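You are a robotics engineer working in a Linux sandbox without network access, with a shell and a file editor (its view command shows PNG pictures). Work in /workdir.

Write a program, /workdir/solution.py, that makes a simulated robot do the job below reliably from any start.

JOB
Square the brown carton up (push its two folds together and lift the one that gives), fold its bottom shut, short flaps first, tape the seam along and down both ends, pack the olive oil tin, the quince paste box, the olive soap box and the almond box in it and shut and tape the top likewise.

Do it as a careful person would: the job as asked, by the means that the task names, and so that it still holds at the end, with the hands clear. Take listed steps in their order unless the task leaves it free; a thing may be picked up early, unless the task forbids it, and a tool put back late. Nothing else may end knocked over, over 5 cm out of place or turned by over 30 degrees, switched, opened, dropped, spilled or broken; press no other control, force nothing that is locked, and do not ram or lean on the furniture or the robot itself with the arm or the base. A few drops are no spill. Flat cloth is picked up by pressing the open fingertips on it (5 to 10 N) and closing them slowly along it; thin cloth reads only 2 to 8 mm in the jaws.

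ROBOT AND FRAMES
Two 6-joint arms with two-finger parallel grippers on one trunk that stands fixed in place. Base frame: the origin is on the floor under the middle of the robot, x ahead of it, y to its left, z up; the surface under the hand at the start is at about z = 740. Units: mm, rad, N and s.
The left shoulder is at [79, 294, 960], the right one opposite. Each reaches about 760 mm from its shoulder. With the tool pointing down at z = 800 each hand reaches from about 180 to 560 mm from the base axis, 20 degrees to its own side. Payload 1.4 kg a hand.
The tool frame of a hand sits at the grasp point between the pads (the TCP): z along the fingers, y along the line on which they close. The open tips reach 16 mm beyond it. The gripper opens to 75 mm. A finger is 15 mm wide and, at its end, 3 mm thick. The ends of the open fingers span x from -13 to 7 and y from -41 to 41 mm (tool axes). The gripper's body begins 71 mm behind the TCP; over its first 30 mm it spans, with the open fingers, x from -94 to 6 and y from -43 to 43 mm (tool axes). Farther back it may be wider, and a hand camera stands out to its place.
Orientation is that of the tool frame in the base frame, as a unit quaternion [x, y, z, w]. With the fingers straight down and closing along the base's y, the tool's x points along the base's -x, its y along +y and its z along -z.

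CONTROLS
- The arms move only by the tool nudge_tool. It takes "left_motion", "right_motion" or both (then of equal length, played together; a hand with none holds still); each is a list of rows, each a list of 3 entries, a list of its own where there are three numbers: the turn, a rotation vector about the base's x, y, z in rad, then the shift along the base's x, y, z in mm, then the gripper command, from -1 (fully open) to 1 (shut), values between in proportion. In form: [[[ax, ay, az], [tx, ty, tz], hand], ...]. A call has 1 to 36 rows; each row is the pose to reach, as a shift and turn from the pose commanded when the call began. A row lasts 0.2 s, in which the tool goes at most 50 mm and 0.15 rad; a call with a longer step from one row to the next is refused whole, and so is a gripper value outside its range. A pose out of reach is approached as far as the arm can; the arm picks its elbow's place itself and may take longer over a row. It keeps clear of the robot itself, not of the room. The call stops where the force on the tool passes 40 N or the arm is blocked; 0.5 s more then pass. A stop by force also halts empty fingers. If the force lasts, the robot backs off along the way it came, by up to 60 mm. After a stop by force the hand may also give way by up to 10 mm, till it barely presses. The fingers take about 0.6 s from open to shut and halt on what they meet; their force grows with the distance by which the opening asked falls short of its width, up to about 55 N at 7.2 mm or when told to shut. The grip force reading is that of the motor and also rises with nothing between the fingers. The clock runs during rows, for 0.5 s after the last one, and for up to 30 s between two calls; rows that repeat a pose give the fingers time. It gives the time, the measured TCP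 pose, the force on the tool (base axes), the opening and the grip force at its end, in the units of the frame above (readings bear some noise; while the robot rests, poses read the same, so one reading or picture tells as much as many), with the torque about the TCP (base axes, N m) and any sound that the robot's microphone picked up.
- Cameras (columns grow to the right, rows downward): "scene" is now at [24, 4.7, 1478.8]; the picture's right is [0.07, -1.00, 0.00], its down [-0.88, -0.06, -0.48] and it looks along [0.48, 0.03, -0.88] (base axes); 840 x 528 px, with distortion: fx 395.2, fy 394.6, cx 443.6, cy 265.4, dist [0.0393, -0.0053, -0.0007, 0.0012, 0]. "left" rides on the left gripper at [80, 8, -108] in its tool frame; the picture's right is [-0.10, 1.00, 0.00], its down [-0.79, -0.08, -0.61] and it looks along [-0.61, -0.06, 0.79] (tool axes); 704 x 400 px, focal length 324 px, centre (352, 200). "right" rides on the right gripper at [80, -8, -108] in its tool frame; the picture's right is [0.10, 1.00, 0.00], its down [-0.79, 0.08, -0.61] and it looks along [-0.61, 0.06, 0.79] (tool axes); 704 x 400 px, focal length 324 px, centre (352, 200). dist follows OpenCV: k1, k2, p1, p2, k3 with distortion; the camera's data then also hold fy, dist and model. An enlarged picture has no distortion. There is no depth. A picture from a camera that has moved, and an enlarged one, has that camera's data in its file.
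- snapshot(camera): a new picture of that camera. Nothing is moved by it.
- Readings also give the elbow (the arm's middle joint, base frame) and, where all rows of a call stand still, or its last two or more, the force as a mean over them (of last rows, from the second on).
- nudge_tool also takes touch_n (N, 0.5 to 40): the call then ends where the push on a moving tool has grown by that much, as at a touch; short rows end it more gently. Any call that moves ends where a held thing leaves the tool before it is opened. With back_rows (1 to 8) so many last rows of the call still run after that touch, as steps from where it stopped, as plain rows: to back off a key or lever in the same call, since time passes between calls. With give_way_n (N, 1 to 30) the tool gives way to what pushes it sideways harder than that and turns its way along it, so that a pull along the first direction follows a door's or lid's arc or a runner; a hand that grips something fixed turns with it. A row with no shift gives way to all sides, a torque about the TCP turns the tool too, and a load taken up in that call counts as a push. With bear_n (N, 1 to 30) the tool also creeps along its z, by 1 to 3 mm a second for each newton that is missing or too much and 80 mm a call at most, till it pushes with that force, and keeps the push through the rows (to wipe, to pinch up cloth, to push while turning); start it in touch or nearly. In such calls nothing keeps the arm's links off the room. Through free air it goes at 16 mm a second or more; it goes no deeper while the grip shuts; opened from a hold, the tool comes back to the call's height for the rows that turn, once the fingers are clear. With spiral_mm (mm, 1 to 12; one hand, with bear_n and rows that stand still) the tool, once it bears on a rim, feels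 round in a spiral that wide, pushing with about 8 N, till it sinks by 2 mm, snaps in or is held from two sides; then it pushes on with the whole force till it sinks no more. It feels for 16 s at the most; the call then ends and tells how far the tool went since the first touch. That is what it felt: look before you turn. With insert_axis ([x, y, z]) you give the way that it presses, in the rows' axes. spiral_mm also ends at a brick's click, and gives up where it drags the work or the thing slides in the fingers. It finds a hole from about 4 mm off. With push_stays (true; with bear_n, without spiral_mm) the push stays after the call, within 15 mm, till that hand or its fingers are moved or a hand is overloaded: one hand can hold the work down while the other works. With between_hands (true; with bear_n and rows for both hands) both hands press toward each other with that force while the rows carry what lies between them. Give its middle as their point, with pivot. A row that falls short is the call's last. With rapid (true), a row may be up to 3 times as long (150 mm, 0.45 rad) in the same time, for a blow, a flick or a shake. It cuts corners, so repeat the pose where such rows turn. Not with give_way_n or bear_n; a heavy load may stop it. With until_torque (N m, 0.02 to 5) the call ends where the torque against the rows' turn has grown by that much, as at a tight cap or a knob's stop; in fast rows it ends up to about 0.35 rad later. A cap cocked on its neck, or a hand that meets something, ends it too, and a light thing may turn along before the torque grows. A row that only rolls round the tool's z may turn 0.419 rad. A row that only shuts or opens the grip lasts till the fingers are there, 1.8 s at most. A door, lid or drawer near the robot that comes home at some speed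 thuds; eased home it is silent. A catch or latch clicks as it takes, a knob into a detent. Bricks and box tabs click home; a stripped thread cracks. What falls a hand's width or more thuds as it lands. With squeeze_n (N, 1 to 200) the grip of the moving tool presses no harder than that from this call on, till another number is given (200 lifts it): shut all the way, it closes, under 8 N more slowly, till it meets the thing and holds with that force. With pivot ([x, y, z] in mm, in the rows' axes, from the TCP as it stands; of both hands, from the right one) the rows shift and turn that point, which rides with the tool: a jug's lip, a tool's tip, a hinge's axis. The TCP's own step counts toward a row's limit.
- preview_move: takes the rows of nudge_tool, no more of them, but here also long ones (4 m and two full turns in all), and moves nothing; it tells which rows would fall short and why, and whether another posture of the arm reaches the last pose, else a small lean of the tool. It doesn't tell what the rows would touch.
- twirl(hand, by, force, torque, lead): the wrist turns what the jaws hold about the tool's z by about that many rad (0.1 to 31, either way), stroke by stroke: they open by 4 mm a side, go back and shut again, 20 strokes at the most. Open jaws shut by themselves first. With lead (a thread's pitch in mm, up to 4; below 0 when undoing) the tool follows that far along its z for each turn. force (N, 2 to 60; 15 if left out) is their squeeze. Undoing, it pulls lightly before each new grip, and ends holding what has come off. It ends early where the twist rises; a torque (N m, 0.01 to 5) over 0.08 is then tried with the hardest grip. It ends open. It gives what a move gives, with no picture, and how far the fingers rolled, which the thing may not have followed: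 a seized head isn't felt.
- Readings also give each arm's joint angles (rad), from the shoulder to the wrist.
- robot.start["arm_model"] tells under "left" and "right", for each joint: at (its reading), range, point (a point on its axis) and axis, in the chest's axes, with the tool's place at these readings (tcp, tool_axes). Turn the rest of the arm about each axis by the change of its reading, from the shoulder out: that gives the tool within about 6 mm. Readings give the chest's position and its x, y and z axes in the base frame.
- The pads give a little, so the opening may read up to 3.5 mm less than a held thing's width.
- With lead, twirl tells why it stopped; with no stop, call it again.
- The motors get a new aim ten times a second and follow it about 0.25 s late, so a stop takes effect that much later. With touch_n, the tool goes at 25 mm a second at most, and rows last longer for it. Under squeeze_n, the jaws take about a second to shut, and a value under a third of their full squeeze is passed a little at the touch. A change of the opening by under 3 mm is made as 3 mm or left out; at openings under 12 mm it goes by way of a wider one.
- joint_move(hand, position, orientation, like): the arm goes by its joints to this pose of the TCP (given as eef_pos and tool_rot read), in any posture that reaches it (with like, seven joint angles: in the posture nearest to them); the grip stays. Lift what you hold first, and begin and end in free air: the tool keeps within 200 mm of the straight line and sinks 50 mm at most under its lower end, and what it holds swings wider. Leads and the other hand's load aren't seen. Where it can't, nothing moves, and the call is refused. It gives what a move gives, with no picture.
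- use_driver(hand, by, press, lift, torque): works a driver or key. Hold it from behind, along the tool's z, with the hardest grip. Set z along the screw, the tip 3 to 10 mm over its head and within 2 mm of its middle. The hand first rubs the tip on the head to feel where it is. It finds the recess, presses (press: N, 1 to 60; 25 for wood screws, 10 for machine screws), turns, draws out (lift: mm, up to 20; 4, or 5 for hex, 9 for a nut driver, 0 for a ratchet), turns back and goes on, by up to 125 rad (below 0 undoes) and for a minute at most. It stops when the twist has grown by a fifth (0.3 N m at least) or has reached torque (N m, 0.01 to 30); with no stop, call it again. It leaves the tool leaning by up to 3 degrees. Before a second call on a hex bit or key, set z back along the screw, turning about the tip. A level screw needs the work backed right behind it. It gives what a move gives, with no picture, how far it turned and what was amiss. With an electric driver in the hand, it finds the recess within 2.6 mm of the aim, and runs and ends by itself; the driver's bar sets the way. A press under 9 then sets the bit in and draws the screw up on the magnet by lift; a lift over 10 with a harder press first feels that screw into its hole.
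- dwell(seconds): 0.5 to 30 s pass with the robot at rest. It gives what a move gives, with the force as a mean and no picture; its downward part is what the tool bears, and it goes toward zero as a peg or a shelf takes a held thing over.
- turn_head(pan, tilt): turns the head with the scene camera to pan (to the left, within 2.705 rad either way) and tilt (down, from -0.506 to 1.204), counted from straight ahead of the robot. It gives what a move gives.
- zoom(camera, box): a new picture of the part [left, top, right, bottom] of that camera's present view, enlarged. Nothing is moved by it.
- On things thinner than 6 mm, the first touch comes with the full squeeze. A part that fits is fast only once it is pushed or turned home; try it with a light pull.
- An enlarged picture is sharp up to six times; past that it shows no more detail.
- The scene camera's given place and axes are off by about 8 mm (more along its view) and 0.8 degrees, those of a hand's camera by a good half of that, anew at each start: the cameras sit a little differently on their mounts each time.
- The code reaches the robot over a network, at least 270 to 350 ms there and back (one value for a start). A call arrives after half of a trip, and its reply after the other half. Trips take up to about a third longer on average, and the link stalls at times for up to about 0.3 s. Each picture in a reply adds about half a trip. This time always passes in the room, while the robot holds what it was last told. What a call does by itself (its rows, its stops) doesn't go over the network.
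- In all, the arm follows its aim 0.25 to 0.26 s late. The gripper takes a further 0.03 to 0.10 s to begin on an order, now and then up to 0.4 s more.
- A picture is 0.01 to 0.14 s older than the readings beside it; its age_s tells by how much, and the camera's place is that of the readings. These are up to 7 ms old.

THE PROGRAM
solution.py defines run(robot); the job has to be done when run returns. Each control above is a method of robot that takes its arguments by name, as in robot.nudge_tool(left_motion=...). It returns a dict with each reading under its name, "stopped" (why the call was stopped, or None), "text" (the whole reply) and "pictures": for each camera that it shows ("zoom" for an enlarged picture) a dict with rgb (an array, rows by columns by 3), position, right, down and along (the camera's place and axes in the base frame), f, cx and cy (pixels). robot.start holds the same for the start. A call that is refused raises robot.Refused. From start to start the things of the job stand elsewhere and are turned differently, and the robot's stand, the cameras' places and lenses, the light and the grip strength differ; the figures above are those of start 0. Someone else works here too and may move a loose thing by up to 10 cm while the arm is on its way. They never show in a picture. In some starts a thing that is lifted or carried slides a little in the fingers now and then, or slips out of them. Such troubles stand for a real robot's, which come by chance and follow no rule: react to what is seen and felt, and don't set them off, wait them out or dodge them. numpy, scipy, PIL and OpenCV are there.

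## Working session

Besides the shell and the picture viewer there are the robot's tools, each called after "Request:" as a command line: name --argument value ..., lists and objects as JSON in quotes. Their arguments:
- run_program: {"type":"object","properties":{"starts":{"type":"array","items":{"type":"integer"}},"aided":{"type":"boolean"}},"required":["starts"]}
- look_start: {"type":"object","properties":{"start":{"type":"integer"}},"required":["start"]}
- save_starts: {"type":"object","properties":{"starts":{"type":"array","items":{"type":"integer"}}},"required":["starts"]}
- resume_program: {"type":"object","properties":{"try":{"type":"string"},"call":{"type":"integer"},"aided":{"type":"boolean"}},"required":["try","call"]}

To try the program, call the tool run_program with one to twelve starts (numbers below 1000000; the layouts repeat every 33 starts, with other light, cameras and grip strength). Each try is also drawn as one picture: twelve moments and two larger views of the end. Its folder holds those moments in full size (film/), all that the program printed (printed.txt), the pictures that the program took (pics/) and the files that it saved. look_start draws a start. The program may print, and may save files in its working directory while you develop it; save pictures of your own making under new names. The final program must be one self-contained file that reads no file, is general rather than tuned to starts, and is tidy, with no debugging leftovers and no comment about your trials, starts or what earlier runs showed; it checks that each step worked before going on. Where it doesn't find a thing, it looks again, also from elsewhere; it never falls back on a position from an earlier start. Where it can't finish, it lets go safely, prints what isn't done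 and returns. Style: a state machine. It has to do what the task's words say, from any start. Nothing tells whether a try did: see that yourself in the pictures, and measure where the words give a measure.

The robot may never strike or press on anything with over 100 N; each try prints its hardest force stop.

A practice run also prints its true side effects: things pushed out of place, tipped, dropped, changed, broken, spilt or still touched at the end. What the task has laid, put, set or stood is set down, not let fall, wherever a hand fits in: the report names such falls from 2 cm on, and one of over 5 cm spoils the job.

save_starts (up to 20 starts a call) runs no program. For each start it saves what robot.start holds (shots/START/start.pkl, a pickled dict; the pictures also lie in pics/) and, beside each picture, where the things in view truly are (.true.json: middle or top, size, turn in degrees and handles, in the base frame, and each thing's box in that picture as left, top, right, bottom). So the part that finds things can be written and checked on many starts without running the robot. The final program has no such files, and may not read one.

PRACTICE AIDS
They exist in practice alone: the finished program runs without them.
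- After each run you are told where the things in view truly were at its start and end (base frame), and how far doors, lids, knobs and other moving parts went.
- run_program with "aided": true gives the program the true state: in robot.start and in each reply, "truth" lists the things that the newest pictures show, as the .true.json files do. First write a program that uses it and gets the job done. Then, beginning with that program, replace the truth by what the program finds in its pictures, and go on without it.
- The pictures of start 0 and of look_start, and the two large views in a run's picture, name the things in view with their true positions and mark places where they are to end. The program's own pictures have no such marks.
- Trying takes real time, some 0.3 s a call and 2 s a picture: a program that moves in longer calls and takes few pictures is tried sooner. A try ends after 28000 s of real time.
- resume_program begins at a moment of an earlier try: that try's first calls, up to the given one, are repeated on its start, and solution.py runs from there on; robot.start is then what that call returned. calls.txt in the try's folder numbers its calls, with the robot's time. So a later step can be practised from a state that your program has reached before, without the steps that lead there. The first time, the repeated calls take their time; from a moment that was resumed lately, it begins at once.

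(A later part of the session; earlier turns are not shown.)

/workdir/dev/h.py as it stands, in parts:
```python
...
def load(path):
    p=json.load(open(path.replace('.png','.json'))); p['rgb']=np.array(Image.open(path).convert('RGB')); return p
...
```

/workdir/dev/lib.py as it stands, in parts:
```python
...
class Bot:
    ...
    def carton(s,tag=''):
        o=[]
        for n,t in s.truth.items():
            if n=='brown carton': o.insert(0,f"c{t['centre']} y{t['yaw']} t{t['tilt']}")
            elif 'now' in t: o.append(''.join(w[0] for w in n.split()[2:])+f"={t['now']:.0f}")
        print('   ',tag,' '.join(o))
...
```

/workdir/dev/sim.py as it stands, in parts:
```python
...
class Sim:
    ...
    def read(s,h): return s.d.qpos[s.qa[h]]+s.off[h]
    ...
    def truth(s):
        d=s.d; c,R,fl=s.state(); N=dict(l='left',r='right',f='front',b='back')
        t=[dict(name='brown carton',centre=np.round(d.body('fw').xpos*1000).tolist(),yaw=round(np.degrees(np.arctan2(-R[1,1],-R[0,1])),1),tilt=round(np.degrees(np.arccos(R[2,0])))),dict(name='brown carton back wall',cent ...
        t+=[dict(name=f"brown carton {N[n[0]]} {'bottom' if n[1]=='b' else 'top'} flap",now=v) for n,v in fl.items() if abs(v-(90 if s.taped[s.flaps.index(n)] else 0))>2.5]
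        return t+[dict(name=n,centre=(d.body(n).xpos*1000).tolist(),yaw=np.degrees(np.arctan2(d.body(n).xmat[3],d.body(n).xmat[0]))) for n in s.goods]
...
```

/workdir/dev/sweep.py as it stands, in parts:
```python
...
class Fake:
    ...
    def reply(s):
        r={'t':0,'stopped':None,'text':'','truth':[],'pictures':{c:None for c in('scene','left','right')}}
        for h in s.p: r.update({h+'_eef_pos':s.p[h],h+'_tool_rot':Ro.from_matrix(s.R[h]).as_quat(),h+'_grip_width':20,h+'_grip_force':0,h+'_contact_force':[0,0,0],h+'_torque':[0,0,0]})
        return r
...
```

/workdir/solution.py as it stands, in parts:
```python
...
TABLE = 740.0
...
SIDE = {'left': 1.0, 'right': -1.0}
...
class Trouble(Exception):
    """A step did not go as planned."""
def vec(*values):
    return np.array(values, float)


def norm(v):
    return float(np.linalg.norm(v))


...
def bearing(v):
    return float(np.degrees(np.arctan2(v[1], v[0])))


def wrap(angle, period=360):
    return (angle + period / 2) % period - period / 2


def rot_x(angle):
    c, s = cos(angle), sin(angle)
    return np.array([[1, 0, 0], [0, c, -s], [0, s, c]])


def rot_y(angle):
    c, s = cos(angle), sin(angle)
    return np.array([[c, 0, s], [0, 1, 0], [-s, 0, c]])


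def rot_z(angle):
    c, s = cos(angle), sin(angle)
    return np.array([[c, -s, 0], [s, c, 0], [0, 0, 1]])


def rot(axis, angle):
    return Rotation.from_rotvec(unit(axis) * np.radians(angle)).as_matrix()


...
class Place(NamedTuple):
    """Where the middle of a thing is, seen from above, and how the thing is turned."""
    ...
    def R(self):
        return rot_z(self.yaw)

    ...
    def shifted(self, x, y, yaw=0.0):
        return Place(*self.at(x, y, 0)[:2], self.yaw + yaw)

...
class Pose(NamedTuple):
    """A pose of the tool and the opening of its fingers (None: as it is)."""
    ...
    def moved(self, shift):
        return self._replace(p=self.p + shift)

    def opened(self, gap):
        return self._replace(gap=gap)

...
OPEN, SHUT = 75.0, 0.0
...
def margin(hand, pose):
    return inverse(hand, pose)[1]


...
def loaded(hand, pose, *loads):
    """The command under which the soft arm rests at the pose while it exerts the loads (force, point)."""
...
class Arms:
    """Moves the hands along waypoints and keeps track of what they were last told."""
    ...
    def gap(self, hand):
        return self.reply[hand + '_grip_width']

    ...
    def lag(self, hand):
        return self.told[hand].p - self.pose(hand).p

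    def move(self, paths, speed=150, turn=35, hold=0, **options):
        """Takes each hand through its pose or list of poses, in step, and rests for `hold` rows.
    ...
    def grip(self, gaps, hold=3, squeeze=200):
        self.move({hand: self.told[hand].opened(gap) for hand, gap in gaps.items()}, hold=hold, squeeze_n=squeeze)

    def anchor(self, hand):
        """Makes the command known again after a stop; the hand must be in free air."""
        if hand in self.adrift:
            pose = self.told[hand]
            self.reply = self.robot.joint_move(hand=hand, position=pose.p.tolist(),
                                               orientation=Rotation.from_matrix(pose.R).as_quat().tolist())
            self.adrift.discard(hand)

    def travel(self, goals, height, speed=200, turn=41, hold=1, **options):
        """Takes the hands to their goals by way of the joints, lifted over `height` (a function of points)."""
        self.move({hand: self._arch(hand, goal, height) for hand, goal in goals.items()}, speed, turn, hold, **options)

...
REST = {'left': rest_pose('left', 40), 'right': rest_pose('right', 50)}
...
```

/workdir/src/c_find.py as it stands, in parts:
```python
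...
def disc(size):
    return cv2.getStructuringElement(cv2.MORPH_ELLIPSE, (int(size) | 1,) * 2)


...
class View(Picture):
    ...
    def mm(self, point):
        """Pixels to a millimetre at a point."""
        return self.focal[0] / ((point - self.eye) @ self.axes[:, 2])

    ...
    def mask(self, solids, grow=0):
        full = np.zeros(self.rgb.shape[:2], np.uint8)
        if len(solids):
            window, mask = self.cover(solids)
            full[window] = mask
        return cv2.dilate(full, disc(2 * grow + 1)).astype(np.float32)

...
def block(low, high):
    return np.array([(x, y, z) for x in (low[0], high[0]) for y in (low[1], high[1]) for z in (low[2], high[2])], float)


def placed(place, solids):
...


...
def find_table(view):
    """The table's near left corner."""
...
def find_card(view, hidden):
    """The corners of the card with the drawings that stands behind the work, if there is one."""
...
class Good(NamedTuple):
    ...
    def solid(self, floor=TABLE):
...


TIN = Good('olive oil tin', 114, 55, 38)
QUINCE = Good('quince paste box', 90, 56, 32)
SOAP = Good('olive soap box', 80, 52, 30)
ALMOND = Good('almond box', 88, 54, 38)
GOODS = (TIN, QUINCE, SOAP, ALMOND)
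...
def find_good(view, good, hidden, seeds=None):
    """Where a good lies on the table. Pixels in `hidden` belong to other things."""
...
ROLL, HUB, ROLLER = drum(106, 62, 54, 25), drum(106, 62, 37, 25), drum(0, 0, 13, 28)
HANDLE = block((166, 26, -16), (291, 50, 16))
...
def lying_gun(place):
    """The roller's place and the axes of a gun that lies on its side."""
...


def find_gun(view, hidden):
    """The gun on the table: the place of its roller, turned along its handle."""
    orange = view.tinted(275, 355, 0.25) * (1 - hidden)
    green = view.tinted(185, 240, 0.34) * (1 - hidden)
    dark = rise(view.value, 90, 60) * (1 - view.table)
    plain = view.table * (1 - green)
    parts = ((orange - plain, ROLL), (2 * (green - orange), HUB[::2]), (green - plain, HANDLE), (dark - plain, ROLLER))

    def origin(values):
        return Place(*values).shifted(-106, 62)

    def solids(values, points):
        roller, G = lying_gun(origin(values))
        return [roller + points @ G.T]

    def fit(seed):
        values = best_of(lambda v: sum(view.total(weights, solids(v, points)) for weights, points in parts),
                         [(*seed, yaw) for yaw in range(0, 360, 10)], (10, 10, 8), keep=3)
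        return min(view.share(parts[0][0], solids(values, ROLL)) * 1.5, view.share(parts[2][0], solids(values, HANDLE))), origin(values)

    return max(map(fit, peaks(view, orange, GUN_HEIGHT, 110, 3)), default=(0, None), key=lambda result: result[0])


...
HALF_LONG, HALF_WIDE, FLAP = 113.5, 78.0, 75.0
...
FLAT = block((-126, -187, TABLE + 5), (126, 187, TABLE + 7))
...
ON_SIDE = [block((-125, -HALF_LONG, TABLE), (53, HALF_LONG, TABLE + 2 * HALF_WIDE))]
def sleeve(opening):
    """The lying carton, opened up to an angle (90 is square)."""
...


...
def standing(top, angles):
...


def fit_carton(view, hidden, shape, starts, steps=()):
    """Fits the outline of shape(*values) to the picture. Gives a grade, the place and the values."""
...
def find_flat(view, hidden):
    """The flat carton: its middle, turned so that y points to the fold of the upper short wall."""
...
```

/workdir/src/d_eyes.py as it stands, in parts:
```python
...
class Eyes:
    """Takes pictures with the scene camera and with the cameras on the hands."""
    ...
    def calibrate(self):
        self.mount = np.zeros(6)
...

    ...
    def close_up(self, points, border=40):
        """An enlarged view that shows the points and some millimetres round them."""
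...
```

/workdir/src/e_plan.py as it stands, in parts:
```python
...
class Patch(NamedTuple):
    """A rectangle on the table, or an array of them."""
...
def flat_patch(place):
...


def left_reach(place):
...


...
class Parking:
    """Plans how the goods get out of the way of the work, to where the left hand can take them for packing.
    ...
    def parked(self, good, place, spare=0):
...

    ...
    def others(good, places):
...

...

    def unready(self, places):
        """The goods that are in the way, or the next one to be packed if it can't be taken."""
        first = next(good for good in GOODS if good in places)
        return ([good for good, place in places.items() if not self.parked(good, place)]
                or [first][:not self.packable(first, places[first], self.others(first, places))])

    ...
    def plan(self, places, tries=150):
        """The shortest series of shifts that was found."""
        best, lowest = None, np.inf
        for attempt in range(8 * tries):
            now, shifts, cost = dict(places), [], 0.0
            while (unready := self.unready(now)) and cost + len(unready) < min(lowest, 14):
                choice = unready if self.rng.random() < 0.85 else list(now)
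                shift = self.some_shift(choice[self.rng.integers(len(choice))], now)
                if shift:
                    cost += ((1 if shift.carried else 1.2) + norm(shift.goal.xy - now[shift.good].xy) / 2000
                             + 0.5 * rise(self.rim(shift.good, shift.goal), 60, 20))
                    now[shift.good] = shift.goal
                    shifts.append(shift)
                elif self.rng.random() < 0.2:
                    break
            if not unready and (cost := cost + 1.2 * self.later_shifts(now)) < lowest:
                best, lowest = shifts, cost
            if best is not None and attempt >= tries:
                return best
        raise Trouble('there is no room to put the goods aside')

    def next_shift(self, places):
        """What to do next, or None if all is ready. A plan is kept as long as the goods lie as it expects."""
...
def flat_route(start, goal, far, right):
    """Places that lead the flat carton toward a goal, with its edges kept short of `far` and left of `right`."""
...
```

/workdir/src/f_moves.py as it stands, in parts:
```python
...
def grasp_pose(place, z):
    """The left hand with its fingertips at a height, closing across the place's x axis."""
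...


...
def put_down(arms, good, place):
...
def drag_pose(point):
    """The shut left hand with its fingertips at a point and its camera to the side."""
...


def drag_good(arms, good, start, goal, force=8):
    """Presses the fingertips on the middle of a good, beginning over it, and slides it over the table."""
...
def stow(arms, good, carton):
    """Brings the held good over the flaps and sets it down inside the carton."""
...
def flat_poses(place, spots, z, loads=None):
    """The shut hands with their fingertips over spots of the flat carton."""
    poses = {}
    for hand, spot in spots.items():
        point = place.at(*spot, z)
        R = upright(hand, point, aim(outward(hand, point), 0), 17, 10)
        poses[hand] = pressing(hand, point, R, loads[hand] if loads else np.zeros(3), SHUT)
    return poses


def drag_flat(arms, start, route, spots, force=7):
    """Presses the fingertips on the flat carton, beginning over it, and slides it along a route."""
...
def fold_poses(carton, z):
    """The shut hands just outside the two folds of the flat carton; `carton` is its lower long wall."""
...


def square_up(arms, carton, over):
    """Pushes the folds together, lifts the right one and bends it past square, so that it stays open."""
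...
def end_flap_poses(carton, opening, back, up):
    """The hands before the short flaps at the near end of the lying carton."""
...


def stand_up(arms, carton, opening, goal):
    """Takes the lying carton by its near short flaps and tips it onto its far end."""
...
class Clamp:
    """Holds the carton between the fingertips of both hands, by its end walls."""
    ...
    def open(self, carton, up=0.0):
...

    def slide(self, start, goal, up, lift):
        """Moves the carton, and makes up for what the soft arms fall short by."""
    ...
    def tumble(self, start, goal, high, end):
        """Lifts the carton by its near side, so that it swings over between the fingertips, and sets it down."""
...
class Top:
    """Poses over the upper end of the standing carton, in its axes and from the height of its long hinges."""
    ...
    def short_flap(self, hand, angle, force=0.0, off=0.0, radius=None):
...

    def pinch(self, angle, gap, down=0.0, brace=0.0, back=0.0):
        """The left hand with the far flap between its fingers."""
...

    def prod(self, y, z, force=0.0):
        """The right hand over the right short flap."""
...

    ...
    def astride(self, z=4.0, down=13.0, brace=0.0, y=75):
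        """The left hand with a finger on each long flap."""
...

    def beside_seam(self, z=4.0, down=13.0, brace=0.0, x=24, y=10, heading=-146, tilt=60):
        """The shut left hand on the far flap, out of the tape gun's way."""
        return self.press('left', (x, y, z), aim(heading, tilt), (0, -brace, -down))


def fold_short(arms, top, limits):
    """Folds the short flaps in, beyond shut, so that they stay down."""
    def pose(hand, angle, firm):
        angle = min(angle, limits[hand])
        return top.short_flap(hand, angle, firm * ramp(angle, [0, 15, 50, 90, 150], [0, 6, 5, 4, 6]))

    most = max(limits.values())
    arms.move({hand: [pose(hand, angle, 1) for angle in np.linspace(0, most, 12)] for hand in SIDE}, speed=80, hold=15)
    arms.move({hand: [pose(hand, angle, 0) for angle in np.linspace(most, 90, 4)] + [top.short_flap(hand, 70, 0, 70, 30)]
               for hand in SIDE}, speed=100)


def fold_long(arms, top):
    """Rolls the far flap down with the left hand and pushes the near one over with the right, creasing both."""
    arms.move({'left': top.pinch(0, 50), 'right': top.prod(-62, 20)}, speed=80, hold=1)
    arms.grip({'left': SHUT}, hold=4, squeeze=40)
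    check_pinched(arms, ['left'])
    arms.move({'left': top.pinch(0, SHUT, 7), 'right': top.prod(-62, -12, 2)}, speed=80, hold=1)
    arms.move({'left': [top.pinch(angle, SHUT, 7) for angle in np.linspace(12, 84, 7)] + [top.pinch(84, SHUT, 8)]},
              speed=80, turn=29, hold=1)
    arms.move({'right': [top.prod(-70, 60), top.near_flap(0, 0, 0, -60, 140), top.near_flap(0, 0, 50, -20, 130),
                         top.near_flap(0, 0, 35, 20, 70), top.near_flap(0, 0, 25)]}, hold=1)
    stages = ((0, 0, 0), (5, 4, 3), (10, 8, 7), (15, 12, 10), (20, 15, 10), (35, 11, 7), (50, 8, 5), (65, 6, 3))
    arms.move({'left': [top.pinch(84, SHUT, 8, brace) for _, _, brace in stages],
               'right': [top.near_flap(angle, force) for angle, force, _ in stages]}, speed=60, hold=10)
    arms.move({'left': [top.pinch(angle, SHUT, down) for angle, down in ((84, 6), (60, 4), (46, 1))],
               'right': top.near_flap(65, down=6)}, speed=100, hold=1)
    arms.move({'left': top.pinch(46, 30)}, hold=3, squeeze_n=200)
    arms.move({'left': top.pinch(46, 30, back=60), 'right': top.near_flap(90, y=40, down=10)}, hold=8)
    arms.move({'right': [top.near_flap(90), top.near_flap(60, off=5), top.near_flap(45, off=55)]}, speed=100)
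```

```bash
cd /workdir; cat >> src/f_moves.py <<'E'


# ---------------------------------------------------------------------------------------------- taping

GUN_GRIP, GUN_GRIP_AXES = vec(180, 38, 6), rot_y(-15) @ rot_z(180)
GUN_WEIGHT, GUN_MIDDLE = 4.3, vec(130, 45, 0)


class TapeGun:
    """The tape gun in the right hand."""

    def __init__(self, arms):
        self.arms, self.grip = arms, GUN_GRIP

    def pose(self, roller, G, force=np.zeros(3), carried=1.0):
        pose = Pose(roller + G @ self.grip, G @ GUN_GRIP_AXES)
        return loaded('right', pose, (force, roller), (Z * GUN_WEIGHT * carried, roller + G @ GUN_MIDDLE))

    def felt(self):
        """The roller's place and the gun's axes by the arm's readings."""
        pose = self.arms.pose('right')
        G = pose.R @ GUN_GRIP_AXES.T
        return pose.p - G @ self.grip, G

    def correct(self, roller):
        """Takes in where the roller truly is."""
        felt, G = self.felt()
        self.grip = self.grip - G.T @ (roller - felt)

    def at_handle(self, place, up=0.0):
        """The hand at the handle of the lying gun, askew by as much as the wrist needs."""
        roller, G = lying_gun(place)
        for skew in range(35):
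            pose = Pose(roller + G @ self.grip, rot_z(skew) @ G @ GUN_GRIP_AXES)
            if min(margin('right', pose.moved(Z * z)) for z in (0, 100)) > 3:
                break
        return pose.moved(Z * up)

    def lying(self, place, up, carried=1.0):
        pose = self.at_handle(place, up)
        return loaded('right', pose, (Z * GUN_WEIGHT * carried, pose.p + lying_gun(place)[1] @ (GUN_MIDDLE - self.grip)))

    def take(self, place):
        self.arms.move({'right': self.at_handle(place, 30)}, speed=100, hold=1)
        self.arms.move({'right': self.at_handle(place).moved(self.arms.lag('right'))}, speed=60, hold=1)
        self.arms.grip({'right': SHUT}, hold=4)
        self.check()
        self.arms.move({'right': self.lying(place, 100)}, speed=100, hold=1)
        self.check()

    def check(self):
        if not 17 < self.arms.gap('right') < 32:
            raise Trouble('the tape gun is not between the fingers')

    def lay(self, place):
        self.arms.move({'right': [self.lying(place, 10), self.lying(place, -6, 0)]}, speed=80, hold=1)
        self.arms.grip({'right': OPEN})
        self.arms.move({'right': self.at_handle(place, 110)}, speed=100)
        self.grip = GUN_GRIP

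    def over(self, top, y, z, slope, push=0.0, up=0.0):
        """The roller in the plane of the seam, and the handle at a slope."""
        G = top.carton.R @ rot_x(slope) @ np.roll(np.eye(3), 1, 0)
        return self.pose(top.at(-2, y, z + 1.5), G, top.carton.R @ vec(0, push, up))

    def hover(self, top):
        return self.over(top, -150, 30, 86)

    def tape(self, top):
        """Rolls the tape up the right end, along the seam and down the left end, and cuts it."""
        arms = self.arms

        def at(*values):
            return self.over(top, *values)

        def roller_y():
            return top.carton.local(self.felt()[0])[1]

        arms.move({'right': [at(-152, -50, 88), at(-145, -58, 88)]}, speed=80, hold=1)
        arms.move({'right': at(-128, -62, 88)}, speed=60)
        arms.move({'right': at(-126, -62, 88, 6), 'left': top.astride(brace=6)}, speed=60, hold=1)
        wall = roller_y()
        arms.move({'right': at(-126, -22, 88, 6, 2.5)}, speed=50, hold=1)
        for z in (10, 18, 26):
            arms.move({'right': [at(-126, z - 18, 86, 3, 2.5), at(-126, z, 84, 2.5, 2)], 'left': top.astride(brace=3)},
                      speed=50, hold=1)
            if roller_y() > wall + 14:
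                break
        arms.move({'right': [at(-108, z + 6, 82, 2), at(-102, 12, 80, 1.5, -8)]}, speed=60, hold=1)
        arms.move({'right': at(-50, 12, 79, 2, -8)}, speed=50, hold=1)
        arms.move({'right': at(-50, 12, 79, 2, -11),
                   'left': [top.astride(down=0), top.astride(40, 0, y=100), top.beside_seam(45, 0, 0, 90, 70, -140),
                            top.beside_seam(45, 0, 0, 100, 30, -148, 62)]}, speed=120, hold=1)
        arms.move({'right': [at(10, 12, 60, 2, -11), at(70, 12, 46, 2, -11)]}, speed=50, hold=1)
        arms.move({'left': [top.beside_seam(35, 0, x=40), top.beside_seam(10, 0), top.beside_seam()]}, speed=100, hold=1)
        arms.move({'right': [at(95, 14, 40, 2, -7), at(106, 14, 38, 2, -5), at(120, 8, 36, 2, -3)]}, speed=50, hold=1)
        arms.move({'right': [at(130, -15, 36, 0, -2), at(129, -20, 36, -5, -2)],
                   'left': [top.beside_seam(), top.beside_seam(brace=-3)]}, speed=50, hold=1)
        arms.move({'right': [at(129, -45, 36, -5, -2), at(129, -64, 41, -5, -2)]}, speed=50, hold=1)
        for slope in (48, 56, 64):
            arms.move({'right': at(129, -64, slope, -5)}, speed=50, hold=1)
            if 'snap' in arms.reply['text']:
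                break
        arms.move({'right': at(150, -60, slope), 'left': top.beside_seam()}, speed=50, hold=1)
        arms.move({'left': [top.beside_seam(down=0), top.beside_seam(50, 0, x=90)]}, speed=100)
        arms.move({'right': [at(165, 40, 70), at(100, 100, 80), at(-100, 100, 85)]}, speed=120)
E
cat > src/g_job.py <<'E'


# ---------------------------------------------------------------------------------------------- the job

class End(NamedTuple):
    """An end of the carton while it is up, and how the carton is handled then."""
    name: str
    hinge: float
    short_limits: dict
    folding: Place
    taping: Place
    clamp: float
    up: float
    lift: float
    lever: float


BOTTOM = End('bottom', 916.5, {'left': 152, 'right': 152}, Place(470, -80, 6), Place(430, -72, 53), 885, 12, 1.0, 0)
TOP = End('top', 843.0, {'left': 152, 'right': 108}, Place(474, -80, 4), Place(452, -72, 52), 805, 0, 0.3, 35)
TUMBLING = Place(460, -40, 10)
FLAPS_UP, SHORT_IN, LONG_IN, TAPED = (0, 0, 0, 0), (0, 0, 90, 90), (47, 47, 90, 90), (90, 90, 90, 90)


class Job:
    """The state machine. Each state looks, checks what was done before, acts, and names the next state."""

    VISITS = {'clear': 20, 'fetch': 9, 'pack': 30, 'turn_over': 8}

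    def __init__(self, robot):
        self.arms, self.eyes = Arms(robot), Eyes(robot)
        self.gun = TapeGun(self.arms)
        self.corner = self.work = self.parking = self.gun_place = self.gun_home = self.carton = None
        self.card, self.goods, self.shape = [], {}, [FLAT]
        self.end, self.opening = BOTTOM, 0.0

    def run(self):
        state, visits = 'survey', {}
        while state:
            key = state, self.end.name
            visits[key] = visits.get(key, 0) + 1
            if visits[key] > self.VISITS.get(state, 6):
                print(f'Not done: the job stopped at "{state}".')
                return
            try:
                state = self.step(state)
            except Trouble as trouble:
                print(f'{state}: {trouble}')
                self.let_go()
        print('Done.')

    def step(self, state):
        return getattr(self, state)()

    # ---- moving about

    def height(self, points):
        """How high a hand must keep at these points on its way."""
        heights = np.full(len(points), TABLE + 65)
        if self.carton:
            corners, local = np.concatenate(self.shape), self.carton.local(points)
            over = np.all((local > corners.min(0) - 15) & (local < corners.max(0) + 15), axis=1, where=(True, True, False))
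            heights[over] = max(corners[:, 2].max() + 15, TABLE + 65)
        return heights

    def go(self, goals, **options):
        self.arms.travel(goals, self.height, **options)

    def rest(self, *hands):
        goals = {hand: REST[hand] for hand in hands or SIDE if norm(self.arms.told[hand].p - REST[hand].p) > 1}
        if goals:
            self.go(goals)
        for hand in goals:
            self.arms.anchor(hand)

    def let_go(self):
        arms = self.arms
        arms.move({hand: arms.pose(hand).opened(min(arms.gap(hand) + 25, OPEN)) for hand in SIDE}, hold=3, squeeze_n=200)
        arms.move({hand: pose.moved(50 * Z - 40 * pose.R[:, 2]) for hand, pose in arms.told.items()}, speed=80)
        self.rest()

    def approach(self, goals, solids, **options):
        """Takes the hands to a thing. Tells whether it is still where it was seen."""
        self.go(goals, **options)
        view = self.eyes.close_up(np.concatenate(solids))
        inner = cv2.erode(view.mask(solids), disc(12 * view.mm(solids[0][0])))
        return np.sum(inner * view.table) < 0.08 * inner.sum()

    # ---- looking

    def solids(self, but=None):
        things = {good: placed(place, [good.solid()]) for good, place in self.goods.items()}
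        things['card'] = self.card
        if self.carton:
            things['carton'] = placed(self.carton, self.shape)
        if self.gun_place:
            things['gun'] = gun_solids(self.gun_place)
        return [solid for thing, solids in things.items() if thing != but for solid in solids]

    def hidden(self, view, but=None):
        """Where in a view a thing can't be: on another one, or off the table."""
        near, left = self.corner
        bench = block((near - 90, left - 1350, TABLE), (near + 600, left + 40, TABLE + 50))
        return np.maximum(1 - view.mask([bench]), view.mask(self.solids(but), 3 * view.mm(bench[0])))

    def search(self, name, finder, least, around=None):
        """Runs a finder on a close view round some solids, then on whole views with the head turned about."""
        views = [lambda: self.eyes.close_up(np.concatenate(around), 50)] if around else []
        for look in views + [lambda pan=pan: self.eyes.view(pan) for pan in (0.0, -0.45, 0.45)]:
            grade, *found = finder(look())
            if grade > least:
                return found
        raise Trouble(f'the {name} is not to be seen')

    def see_flat(self):
        self.carton, = self.search('flat carton', lambda view: find_flat(view, self.hidden(view, 'carton')), 0.7,
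                                   self.carton and placed(self.carton, [FLAT]))

    def see_gun(self):
        self.gun_place, = self.search('tape gun', lambda view: find_gun(view, self.hidden(view, 'gun')), 0.4,
                                      self.gun_place and gun_solids(self.gun_place))

    def see_good(self, good, view=None):
        def finder(view):
            return find_good(view, good, self.hidden(view, good))

        grade, place = finder(view) if view else (0, None)
        if grade < 0.55:
            last = good in self.goods and placed(self.goods[good], [good.solid()])
            place, = self.search(good.name, finder, 0.5, last)
        self.goods[good] = place

    def see_goods(self, goods):
        view = self.eyes.view()
        for good in sorted(goods, key=(ALMOND, TIN, QUINCE, SOAP).index):
            self.see_good(good, view)

    def see_carton(self, shape, values=(), steps=()):
        """Finds the opened carton by the outline that shape(*values) gives it."""
        def finder(view):
            starts = [(self.carton.x + x, self.carton.y + y, self.carton.yaw + yaw, *values)
                      for x in range(-100, 101, 50) for y in range(-100, 101, 50) for yaw in (-30, 0, 30)]
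            return fit_carton(view, self.hidden(view, 'carton'), shape, starts, steps)

        self.rest()
        self.carton, values = self.search('carton', finder, 0.6, placed(self.carton, shape(*values)))
        self.shape = shape(*values)
        return values

    def see_standing(self, flaps):
        self.see_carton(lambda: standing(self.end.hinge, flaps))
        return Top(self.carton, self.end.hinge)

    def see_roller(self):
        raise NotImplementedError

    # ---- steps that several states share

    def shift_good(self, shift):
        good, goal, carried = shift
        self.see_good(good)
        start = self.goods[good]
        if carried:
            if self.take_good(good):
                put_down(self.arms, good, goal)
                self.goods[good] = goal
        elif self.approach({'left': drag_pose(start.at(0, 0, TABLE + good.height + 60))}, placed(start, [good.solid()])):
            drag_good(self.arms, good, start, goal)
            self.goods[good] = goal

    def take_good(self, good):
        place = self.goods[good]
        there = self.approach({'left': grasp_pose(place, TABLE + good.height + 65).opened(OPEN)}, placed(place, [good.solid()]))
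        if there:
            take(self.arms, good, place)
        return there

    def brought(self, goal, mm=16, degrees=7):
        """Tells whether the standing carton is at a place, and moves it there if it is not."""
        if self.carton.near(goal, mm, degrees):
            return True
        end = self.end
        clamp = Clamp(self.arms, end.clamp, lever=end.lever * (goal.yaw - self.carton.yaw > 20))
        if self.approach(clamp.hover(self.carton), placed(self.carton, self.shape[:1])):
            clamp.slide(self.carton, goal, end.up, end.lift)
            self.carton = goal
        return False

    # ---- the states

    def survey(self):
        self.rest()
        self.eyes.calibrate()
        view = self.eyes.view()
        self.corner = find_table(view)
        self.see_flat()
        self.card = find_card(view, view.mask(self.solids('card')))
        self.see_gun()
        self.gun_home = self.gun_place
        self.see_goods(GOODS)
        gun_side = np.concatenate(gun_solids(self.gun_place))[:, 1].max()
        self.work = Place(472, max(np.clip(self.corner[1] - 440, -105, -60), gun_side + 285), 0)
        self.parking = Parking(self.corner, self.work, flat_patch(self.carton), [])
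        return 'clear'

    def clear(self):
        """Puts the goods aside."""
        self.rest()
        self.see_goods(self.goods)
        shift = self.parking.next_shift(self.goods)
        if shift is None:
            return 'fetch'
        self.shift_good(shift)
        return 'clear'

    def fetch(self):
        """Slides the flat carton between the hands."""
        self.rest()
        self.see_flat()
        start, goal = self.carton, self.work.shifted(0, -75)
        if start.near(goal, 18, 6):
            return 'square'
        far = min([780] + [corners[:, 0].min() - 6 for corners in self.card])
        route = flat_route(start, goal, far, np.concatenate(gun_solids(self.gun_place))[:, 1].max() + 15)
        across = rot_z(-(start.yaw + route[-1].yaw) / 2)[:2, 1] * 95
        spots = {hand: across * side for hand, side in SIDE.items()}
        if left_reach(start.shifted(*spots['left'])) > 690:
            spots, route = {'right': (0, 0)}, [place._replace(yaw=start.yaw) for place in route[:5]]
        if self.approach(flat_poses(start, spots, TABLE + 80), placed(start, [FLAT])):
            drag_flat(self.arms, start, route, spots)
            self.carton = route[-1]
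        return 'fetch'

    def square(self):
        wall = self.carton.shifted(0, 75)
        if not self.approach(fold_poses(wall, TABLE + 75), placed(self.carton, [FLAT])):
            return 'fetch'
        square_up(self.arms, wall, 142)
        self.carton, self.shape = wall.shifted(0, 15), sleeve(80)
        return 'stand'

    def stand(self):
        self.opening, = self.see_carton(sleeve, [80], [8])
        if self.approach(end_flap_poses(self.carton, self.opening, 42, 110), placed(self.carton, self.shape)):
            stand_up(self.arms, self.carton, self.opening, BOTTOM.folding)
            self.carton, self.shape = BOTTOM.folding, standing(BOTTOM.hinge, FLAPS_UP)
            return 'fold_short'
        return 'stand'

    def fold_short(self):
        top = self.see_standing(FLAPS_UP)
        if self.brought(self.end.folding) and self.approach({hand: top.short_flap(hand, 0, off=30) for hand in SIDE},
                                                            placed(self.carton, self.shape[:1])):
            fold_short(self.arms, top, self.end.short_limits)
            return 'fold_long'
        return 'fold_short'

    def fold_long(self):
        top = self.see_standing(SHORT_IN)
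        if self.brought(self.end.folding, 22, 9) and self.approach({'left': top.pinch(0, 50, back=65), 'right': top.prod(-62, 45)},
                                                                   placed(self.carton, self.shape[:1])):
            fold_long(self.arms, top)
            return 'tape'
        return 'fold_long'

    def tape(self):
        top = self.see_standing(LONG_IN)
        if not self.brought(self.end.taping, 16, 5):
            return 'tape'
        self.see_gun()
        if not self.approach({'right': self.gun.at_handle(self.gun_place, 100).opened(OPEN)}, gun_solids(self.gun_place)[:1]):
            return 'tape'
        self.go({'left': top.astride(100, 0)})
        self.arms.move({'left': [top.astride(50, 0), top.astride(8, 6), top.astride()]}, speed=80, hold=1)
        self.gun.take(self.gun_place)
        self.shape, self.gun_place = standing(self.end.hinge, TAPED), None
        self.go({'right': self.gun.over(top, -175, 50, 80)}, turn=29)
        self.arms.move({'right': self.gun.hover(top)}, hold=2)
        self.gun.correct(self.see_roller())
        self.gun.tape(top)
        return 'lay_gun'

    def lay_gun(self):
        self.go({'right': self.gun.lying(self.gun_home, 100)}, turn=29)
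        self.gun.lay(self.gun_home)
        self.gun_place = self.gun_home
        return 'check_tape'

    def check_tape(self):
        self.see_standing(TAPED)
        self.see_gun()
        return 'turn_over' if self.end is BOTTOM else None

    def turn_over(self):
        self.see_standing(TAPED)
        if self.brought(TUMBLING, 30, 12):
            clamp = Clamp(self.arms, 863, -45, tilt=62, force=6)
            if self.approach(clamp.hover(self.carton), placed(self.carton, self.shape[:1])):
                goal = TUMBLING.shifted(-40, 0)
                clamp.tumble(self.carton, goal.shifted(45, 0), 924, 863)
                self.carton, self.shape = goal, ON_SIDE
                return 'turn_upright'
        return 'turn_over'

    def turn_upright(self):
        self.see_carton(lambda: ON_SIDE)
        clamp = Clamp(self.arms, 795, -36, tilt=62, force=6)
        if not self.approach(clamp.hover(self.carton), placed(self.carton, self.shape)):
            return 'turn_upright'
        goal = Place(440, -10, 4)
        clamp.tumble(self.carton, goal.shifted(12, 0), 856, 830)
        self.end, self.carton, self.shape = TOP, goal, standing(TOP.hinge, FLAPS_UP)
        patch = Patch(*PACKING, HALF_WIDE, HALF_LONG + 5)
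        self.parking = Parking(self.corner, None, patch, [patch])
        return 'pack'

    def pack(self):
        self.see_standing(FLAPS_UP)
        if not self.goods:
            return 'fold_short'
        if self.brought(PACKING, 16, 6):
            self.see_goods(self.goods)
            shift = self.parking.next_shift(self.goods)
            good = next(good for good in GOODS if good in self.goods)
            if shift:
                self.shift_good(shift)
            else:
                self.see_good(good)
                if self.take_good(good):
                    stow(self.arms, good, self.carton)
                    del self.goods[good]
        return 'pack'


def run(robot):
    Job(robot).run()
E
python3 - <<'E'
s=open('/workdir/src/c_find.py').read()
s=s.replace('''def find_gun(view, hidden):''','''def gun_solids(place):
    roller, G = lying_gun(place)
    return [roller + points @ G.T for points in (ROLL, HANDLE, ROLLER)]


def find_gun(view, hidden):''')
open('/workdir/src/c_find.py','w').write(s)
E
cat > src/z_dev.py <<'E'


import builtins, pickle, json, io, traceback
np.set_printoptions(suppress=True,precision=1,linewidth=200)
def print(*a):
    with open('log.txt','a') as f: builtins.print(*a,file=f)
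class Spy:
    def __init__(s,robot): s._r=robot; s.start=robot.start; s.Refused=robot.Refused; s.n=0; s.truth={}; s.tag=''; s.t=0; s.job=None; s.all={}
    def __getattr__(s,name):
        f=getattr(s._r,name)
        def call(**k):
            s.n+=1; r=f(**k); s.t=r.get('t',s.t)
            if name in('snapshot','zoom'):
                tr=r.get('truth',[]); tr=tr if isinstance(tr,list) else tr.get('things',[])
                s.truth={t['name']:t for t in tr}; s.all.update(s.truth); j=s.job
                with open('shots.jsonl','a') as o: o.write(json.dumps(dict(n=s.n,tag=s.tag,end=j.end.name,mount=j.eyes.mount.tolist(),white=None if j.eyes.white is None else j.eyes.white.tolist(),truth=s.truth,carton=j.carton and list(map(float,j.carton)),poses={h:[j.arms.pose(h).p.tolist(),j.arms.pose(h).R.tolist()] for h in SIDE}))+'\n')
            elif name!='turn_head':
                ex=[l[:110] if 'reach' not in l else l[:260] for l in r['text'].split('\n') if l and not l.startswith(('stops so','t:','left_','right_','chest','head pan','left joints','right joints'))]
                if ex: print('   >>',s.n,*ex)
            return r
        return call
class P_(pickle.Pickler):
    def persistent_id(s,o):
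        if isinstance(o,Spy): return 'spy'
        if isinstance(o,type) and globals().get(o.__name__) is o and o.__module__==__name__: return o.__name__
        if o is BOTTOM: return 'BOTTOM'
        if o is TOP: return 'TOP'
def true_carton(T):
    f,b=T.get('brown carton'),T.get('brown carton back wall')
    if not(f and b): return None
    c=(vec(*f['centre'])+b['centre'])/2; ax=vec(*b['axis']); yaw=wrap(f['yaw']+90)
    if abs(b['now']-90)>60: return Place(*c[:2],yaw)
    if abs(ax[2])<.5 and f['centre'][2]<760: c=vec(*f['centre'])
    return Place(*c[:2],wrap(yaw,180))
def flaps(T): return ' '.join(''.join(w[0] for w in n.split()[2:])+f"={t['now']:.0f}" for n,t in sorted(T.items()) if 'now' in t and 'carton' in n)
class Dev(Job):
    def step(s,state):
        spy=s.arms.robot; spy.tag=state
        with open(f'state_{spy.n}.pkl','wb') as f: P_(f).dump((state,s.__dict__,spy.all))
        print(f'[{spy.n} t{spy.t:.0f}]',state)
        if STOP and STOP==state+(':'+s.end.name)*(':' in STOP) and spy.n>RESUME[1]: s.rest(); s.eyes.close_up(np.concatenate(placed(s.carton,s.shape))); print('   ',true_carton(spy.truth),flaps(spy.truth)); return None
        if s.resumed: state,s.resumed=s.resumed,None; return state
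        return super().step(state)
    def search(s,name,finder,least,around=None):
        def f(v):
            r=finder(v); s.grade=r[0]
            if r[0]<=least: print('    low grade',name,round(r[0],2),r[1] and vec(*r[1]))
            return r
        return super().search(name,f,least,around)
    def cmp(s,name,est,tr,extra='',always=True,per=180):
        if tr is None: print('   ',name,vec(*est),'no truth'); return est
        e=vec(est.x-tr.x,est.y-tr.y,wrap(est.yaw-tr.yaw,per)); bad=norm(e[:2])>6 or abs(e[2])>5
        if always or bad: print('   ',name,vec(*tr).round(),'err',e,f'g{s.grade:.2f}',extra,'BAD'*bad)
        return tr if FIX and (norm(e[:2])>10 or abs(e[2])>8) else est
    def see_flat(s):
        super().see_flat(); t=s.arms.robot.truth.get('brown carton')
        s.carton=s.cmp('flat',s.carton,t and Place(*t['centre'][:2],t['yaw']).shifted(75,0,90),per=360)
    def see_good(s,g,view=None):
        s.grade=0; super().see_good(g,view); t=s.arms.robot.truth.get(g.name)
        if t: s.goods[g]=s.cmp(g.name,s.goods[g],Place(*t['centre'][:2],t['yaw']),f"tilt{t['tilt']}",False)
    def see_carton(s,*a):
        v=super().see_carton(*a); T=s.arms.robot.truth; s.carton=s.cmp('carton',s.carton,true_carton(T),f"{v if len(v) else ''} t{T.get('brown carton',{}).get('tilt')} {flaps(T)}"); return v
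    def see_gun(s):
        super().see_gun(); t=s.arms.robot.truth.get('green tape gun')
        s.cmp('gun',s.gun_place.shifted(141,-51,-180),t and Place(*t['centre'][:2],t['yaw']),f"tilt{t and t['tilt']}")
    def shift_good(s,sh):
        print('    shift',sh.good.name,'carry' if sh.carried else 'drag',vec(*s.goods[sh.good]).round(),vec(*sh.goal).round()); super().shift_good(sh)
    def approach(s,*a,**k):
        r=super().approach(*a,**k)
        if not r: print('    moved!',s.arms.robot.n)
        return r
    def true_roller(s):
        r,G=s.gun.felt(); g=s.arms.robot.truth.get('green tape gun')
        if not g: return None
        psi=bearing(G[:,2])+90; t=rot_z(psi)@X; d=vec(*g['handles'][0])-g['centre']; al=bearing((d@t,d[2]))+8.7
        G2=rot(t,90-g['tilt'])@rot_z(psi-90)@rot_x(al)@np.roll(np.eye(3),1,0); true=vec(*g['centre'])-G2@vec(137,55,0)
        print('    roller off',(true-r)@s.carton.R,'slope',round(al),'tilt',g['tilt']); return true
    def see_roller(s):
        r,G=s.gun.felt(); s.eyes.close_up(r+np.concatenate([ROLL,ROLLER])@G.T); return s.true_roller()
def run(robot):
    spy=Spy(robot)
    if RESUME[0]:
        class U(pickle.Unpickler):
            def persistent_load(s,k): return spy if k=='spy' else globals()[k]
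        state,d,spy.all=U(open(f'{RESUME[0]}/state_{RESUME[1]}.pkl','rb')).load(); job=Dev.__new__(Dev); job.__dict__=d; job.resumed=state; spy.n=RESUME[1]
    else: job=Dev(spy); job.resumed=None
    spy.job=job
    try: job.run()
    except Exception: print(traceback.format_exc()[-900:])
E
cat > dv <<'E'
#!/bin/bash
# dv [stop state] [run call]: builds the practice program
cd /workdir; r=""; [ -n "$2" ] && r=$(ls -d /workdir/runs/$2* | head -1)
cat src/{a_base,b_pic,c_find,d_eyes,e_plan,f_moves,g_job,z_dev}.py > solution.py
echo "STOP='$1'; RESUME=('$r',${3:-0}); FIX=${FIX:-1}" >> solution.py; python3 -m py_compile solution.py
E
cat > lg <<'E'
#!/bin/bash
# lg [run prefix] [lines]
p=${1:-$(ls /workdir/runs | tail -1 | cut -c1-3)}; for d in /workdir/runs/$p*; do echo "== $(basename $d)"; cut -c1-${W:-200} $d/log.txt | tail -${2:-70}; done
E
chmod +x dv; ./dv fold_long; cat dev/plan.txt
```

```text
0:cpcocs|.... 1:csdadpdococococadocococaco| 2:dodadpdscocs|...da. 3:dsco|...da. 4:cpcadods|..ds.. 5:cacpdsco|.... 6:dacpdsco|.... 7:cadocpds|..ds.. 8:cpdsco|...da. 9:dacocpds|..cads.. 10:codacpds|..ds.. 11:dacods|..ds.. 12:dacpcods|...da. 13:dscodacp|...da. 14:cadsco|.... 15:dacocscp|.... 16:dadscocp|...da. 17:dodscpda|..ds.. 18:cods|...da. 19:dacpcods|.... 20:cpcsda|...da. 21:cpdsdaco|.... 22:cacodpds|.... 23:cscodacpcp|...da. 24:cpdsdaco|.... 25:cpdodadscs|...da. 26:cods|...da. 27:cadscocp|.... 28:dscpdaco|...da. 29:cacscodp|.cadp... 30:dscocp|...da. 31:dadscpco|.... 32:dadodpdscscocscscsds|..ds.da 
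```

Request:
run_program --starts '[24]' --aided true

```text
start 24: the program ran to its end; ended at 15 s after 12 calls; force stops 0; side effects: none; picture: runs/088_start24/film.png
truly, at the start (base frame, mm): brown carton middle [476.0, -173.0, 742.0], turned -91.0 degrees; olive oil tin middle [433.0, 90.0, 759.0], turned -55.0 degrees; brown carton inside top [431.0, -172.0, 818.0], turned -91.0 degrees; quince paste box middle [453.0, 250.0, 756.0], turned -12.0 degrees; olive soap box middle [578.0, 66.0, 755.0], turned 79.0 degrees; almond box middle [581.0, 227.0, 759.0], turned -165.0 degrees; brown carton left bottom flap middle [391.0, -136.0, 748.0], turned to 0.0 degrees (shut 90.0, open 0.0); brown carton front bottom flap middle [387.0, -171.0, 742.0], turned to 0.0 degrees (shut 90.0, open 0.0); brown carton left wall middle [476.0, -137.0, 748.0], turned to 2.0 degrees (shut 90.0, open 0.0); brown carton back bottom flap middle [385.0, -321.0, 751.0], turned to 0.0 degrees (shut 90.0, open 0.0); brown carton back wall middle [474.0, -322.0, 751.0], turned to 178.0 degrees (shut 90.0, open 0.0); brown carton left top flap middle [561.0, -138.0, 748.0], turned to 0.0 degrees (shut 90.0, open 0.0); brown carton front top flap middle [565.0, -174.0, 742.0], turned to 0.0 degrees (shut 90.0, open 0.0); brown carton back top flap middle [563.0, -323.0, 751.0], turned to 0.0 degrees (shut 90.0, open 0.0); green tape gun middle [520.0, -512.0, 769.0], turned 15.0 degrees
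truly, at the end (base frame, mm): brown carton middle [476.0, -173.0, 742.0], turned -91.0 degrees; olive oil tin middle [433.0, 90.0, 759.0], turned -55.0 degrees; brown carton inside top [431.0, -172.0, 818.0], turned -91.0 degrees; quince paste box middle [453.0, 250.0, 756.0], turned -12.0 degrees; olive soap box middle [578.0, 66.0, 755.0], turned 79.0 degrees; almond box middle [581.0, 227.0, 759.0], turned -165.0 degrees; brown carton back bottom flap middle [385.0, -321.0, 751.0], turned to 0.0 degrees (shut 90.0, open 0.0); green tape gun middle [520.0, -512.0, 769.0], turned 15.0 degrees; brown carton back wall middle [474.0, -322.0, 751.0], turned to 178.0 degrees (shut 90.0, open 0.0); brown carton right top flap middle [559.0, -359.0, 744.0], turned to -0.0 degrees (shut 90.0, open 0.0); spindle block middle [450.0, 838.0, 755.0], turned -90.0 degrees; brown carton back top flap middle [563.0, -323.0, 751.0], turned to 0.0 degrees (shut 90.0, open 0.0)
truly, parts that move: brown carton left bottom flap turns from 90 (shut) to 0 (open) degrees: 0 at the start, 0 to 0 on the way, 0 at the end; brown carton front bottom flap turns from 90 (shut) to 0 (open) degrees: 0 at the start, 0 to 0 on the way, 0 at the end; brown carton left wall turns from 90 (shut) to 0 (open) degrees: 2 at the start, 2 to 2 on the way, 2 at the end; brown carton back bottom flap turns from 90 (shut) to 0 (open) degrees: 0 at the start, 0 to 0 on the way, 0 at the end; brown carton back wall turns from 90 (shut) to 0 (open) degrees: 178 at the start, 178 to 178 on the way, 178 at the end; brown carton left top flap turns from 90 (shut) to 0 (open) degrees: 0 at the start, 0 to 0 on the way, 0 at the end; brown carton front top flap turns from 90 (shut) to 0 (open) degrees: 0 at the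 start, 0 to 0 on the way, 0 at the end; brown carton back top flap turns from 90 (shut) to 0 (open) degrees: 0 at the start, 0 to 0 on the way, 0 at the end
```

```bash
cd /workdir; ./lg; cat dev/plan.txt
```

```text
== 088_start24
[0 t0] survey
ion.py", line 1472, in run
    state = self.step(state)
  File "solution.py", line 1805, in step
    return super().step(state)
           ~~~~~~~~~~~~^^^^^^^
  File "solution.py", line 1479, in step
    return getattr(self, state)()
           ~~~~~~~~~~~~~~~~~~~~^^
  File "solution.py", line 1622, in survey
    self.see_flat()
    ~~~~~~~~~~~~~^^
  File "solution.py", line 1819, in see_flat
    s.carton=s.cmp('flat',s.carton,t and Place(*t['centre'][:2],t['yaw']).shifted(75,0,90),per=360)
             ~~~~~^^^^^^^^^^^^^^^^^^^^^^^^^^^^^^^^^^^^^^^^^^^^^^^^^^^^^^^^^^^^^^^^^^^^^^^^^^^^^^^^^
  File "solution.py", line 1815, in cmp
    if always or bad: print('   ',name,vec(*tr).round(),'err',e,f'g{s.grade:.2f}',extra,'BAD'*bad)
                                                                                        ~~~~~^~~~
TypeError: can't multiply sequence by non-int of type 'numpy.bool'

0:cpcocs|.... 1:csdadpdococococadocococaco| 2:dodadpdscocs|...da. 3:dsco|...da. 4:cpcadods|..ds.. 5:cacpdsco|.... 6:dacpdsco|.... 7:cadocpds|..ds.. 8:cpdsco|...da. 9:dacocpds|..cads.. 10:codacpds|..ds.. 11:dacods|..ds.. 12:dacpcods|...da. 13:dscodacp|...da. 14:cadsco|.... 15:dacocscp|.... 16:dadscocp|...da. 17:dodscpda|..ds.. 18:cods|...da. 19:dacpcods|.... 20:cpcsda|...da. 21:cpdsdaco|.... 22:cacodpds|.... 23:cscodacpcp|...da. 24:cpdsdaco|.... 25:cpdodadscs|...da. 26:cods|...da. 27:cadscocp|.... 28:dscpdaco|...da. 29:cacscodp|.cadp... 30:dscocp|...da. 31:dadscpco|.... 32:dadodpdscscocscscsds|..ds.da 
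```

```bash
cd /workdir; sed -i "s/'BAD'\*bad/'BAD'*bool(bad)/" src/z_dev.py; python3 - <<'E'
s=open('src/e_plan.py').read()
s=s.replace("def unready(self, places):","def unready(self, places, spare=0):")
s=s.replace("if not self.parked(good, place)]","if not self.parked(good, place, spare)]")
s=s.replace("self.others(first, places))])","self.others(first, places), spare)])")
s=s.replace("unready := self.unready(now))","unready := self.unready(now, 5))")
open('src/e_plan.py','w').write(s)
E
./dv fold_long
```

```text
(no output)
```

Request:
run_program --starts '[24]' --aided true

```text
start 24: the program ran to its end; ended at 381 s after 176 calls; force stops 0; side effects: none; picture: runs/089_start24/film.png
truly, at the start (base frame, mm): brown carton middle [476.0, -173.0, 742.0], turned -91.0 degrees; olive oil tin middle [433.0, 90.0, 759.0], turned -55.0 degrees; brown carton inside top [431.0, -172.0, 818.0], turned -91.0 degrees; quince paste box middle [453.0, 250.0, 756.0], turned -12.0 degrees; olive soap box middle [578.0, 66.0, 755.0], turned 79.0 degrees; almond box middle [581.0, 227.0, 759.0], turned -165.0 degrees; brown carton left bottom flap middle [391.0, -136.0, 748.0], turned to 0.0 degrees (shut 90.0, open 0.0); brown carton front bottom flap middle [387.0, -171.0, 742.0], turned to 0.0 degrees (shut 90.0, open 0.0); brown carton left wall middle [476.0, -137.0, 748.0], turned to 2.0 degrees (shut 90.0, open 0.0); brown carton back bottom flap middle [385.0, -321.0, 751.0], turned to 0.0 degrees (shut 90.0, open 0.0); brown carton back wall middle [474.0, -322.0, 751.0], turned to 178.0 degrees (shut 90.0, open 0.0); brown carton left top flap middle [561.0, -138.0, 748.0], turned to 0.0 degrees (shut 90.0, open 0.0); brown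 carton front top flap middle [565.0, -174.0, 742.0], turned to 0.0 degrees (shut 90.0, open 0.0); brown carton back top flap middle [563.0, -323.0, 751.0], turned to 0.0 degrees (shut 90.0, open 0.0); green tape gun middle [520.0, -512.0, 769.0], turned 15.0 degrees
truly, at the end (base frame, mm): brown carton middle [402.0, -72.0, 866.0], turned -58.0 degrees; olive oil tin middle [431.0, 268.0, 759.0], turned -1.0 degrees; brown carton inside top [467.0, -32.0, 911.0], turned -58.0 degrees; quince paste box middle [355.0, 429.0, 756.0], turned 19.0 degrees; olive soap box middle [559.0, 289.0, 755.0], turned 101.0 degrees; almond box middle [485.0, 379.0, 759.0], turned -146.0 degrees; green tape gun middle [520.0, -512.0, 769.0], turned 15.0 degrees; spindle block middle [450.0, 838.0, 755.0], turned -90.0 degrees
truly, parts that move: brown carton left bottom flap turns from 90 (shut) to 0 (open) degrees: 0 at the start, -1.4 to 0.9 on the way, 0.3 at the end; brown carton front bottom flap turns from 90 (shut) to 0 (open) degrees: 0 at the start, 0 to 0.1 on the way, 0.1 at the end; brown carton left wall turns from 90 (shut) to 0 (open) degrees: 2 at the start, 2 to 135 on the way, 60.3 at the end; brown carton back bottom flap turns from 90 (shut) to 0 (open) degrees: 0 at the start, 0 to 0.3 on the way, 0.3 at the end; brown carton back wall turns from 90 (shut) to 0 (open) degrees: 178 at the start, 45 to 178 on the way, 119.7 at the end; brown carton left top flap turns from 90 (shut) to 0 (open) degrees: 0 at the start, 0 to 0 on the way, -0 at the end; brown carton front top flap turns from 90 (shut) to 0 (open) degrees: 0 at the start, 0 to 3.6 on the way, 1.3 at the end; brown carton back top flap turns from 90 (shut) to 0 (open) degrees: 0 at the start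, 0 to 0.1 on the way, 0.1 at the end
```

```bash
cd /workdir; ./lg
```

```text
== 089_start24
[0 t0] survey
    flat [ 475. -248.   -1.] err [ 1.4 -1.6  0.4] g0.88  
    gun [ 520. -512.   15.] err [ 3.7 -1.5  0.5] g0.85 tilt0 
[14 t14] clear
    shift quince paste box drag [454. 251. 167.] [337. 436. 167.]
[22 t37] clear
    shift almond box drag [583. 228.  14.] [473. 387.  14.]
[31 t61] clear
    shift olive soap box drag [579.  67.  80.] [548. 300.  80.]
[40 t86] clear
    shift olive oil tin carry [432.  95. 124.] [414. 269.   0.]
[53 t116] clear
[55 t120] fetch
    flat [ 475. -248.   -1.] err [ 0.4 -0.1  1. ] g0.97  
[62 t138] fetch
    flat [ 477. -159.    1.] err [-0.1 -0.9  0.6] g0.97  
[70 t159] fetch
    flat [ 476. -152.    0.] err [ 0.1 -1.2  1.2] g0.95  
[78 t181] fetch
    flat [ 476. -151.    1.] err [ 0.9 -1.6  0.8] g0.97  
[86 t202] fetch
    flat [ 476. -149.    0.] err [ 0.1 -1.   1. ] g0.97  
[88 t208] square
[102 t243] stand
    carton [475.7 -52.1   1. ] no truth
[114 t284] fold_short
    carton [485.8 -72.5   5.8] no truth
fold_short: the carton is not between the hands
[123 t308] fold_short
    low grade carton 0.47 [481.6 -85.2  66.4]
    low grade carton 0.5 [482.8 -83.   65.2]
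    low grade carton 0.51 [477.9 -78.5  67.3]
    low grade carton 0.46 [467.8 -77.   62.8]
fold_short: the carton is not to be seen
[132 t321] fold_short
    low grade carton 0.47 [481.2 -85.2  66.2]
    low grade carton 0.5 [482.8 -83.4  65.8]
    low grade carton 0.53 [480.5 -78.5  67.5]
    low grade carton 0.48 [477.5 -75.5  59.8]
fold_short: the carton is not to be seen
[143 t336] fold_short
    low grade carton 0.46 [480.5 -85.2  66.6]
    low grade carton 0.47 [477.9 -82.6  66.6]
    low grade carton 0.52 [480.5 -78.5  67.3]
    low grade carton 0.39 [468.1 -60.5  53.8]
fold_short: the carton is not to be seen
[154 t351] fold_short
    low grade carton 0.47 [481.2 -85.2  66.2]
    low grade carton 0.49 [482.8 -84.5  65.8]
    low grade carton 0.51 [472.2 -78.9  68.4]
    low grade carton 0.48 [473.8 -77.4  62.4]
fold_short: the carton is not to be seen
[165 t366] fold_short
    low grade carton 0.47 [482.8 -85.6  66.4]
    low grade carton 0.48 [482.8 -83.   66.2]
    low grade carton 0.53 [480.9 -78.5  67.7]
    low grade carton 0.41 [481.6 -66.5  54.6]
fold_short: the carton is not to be seen
Not done: the job stopped at "fold_short".
```

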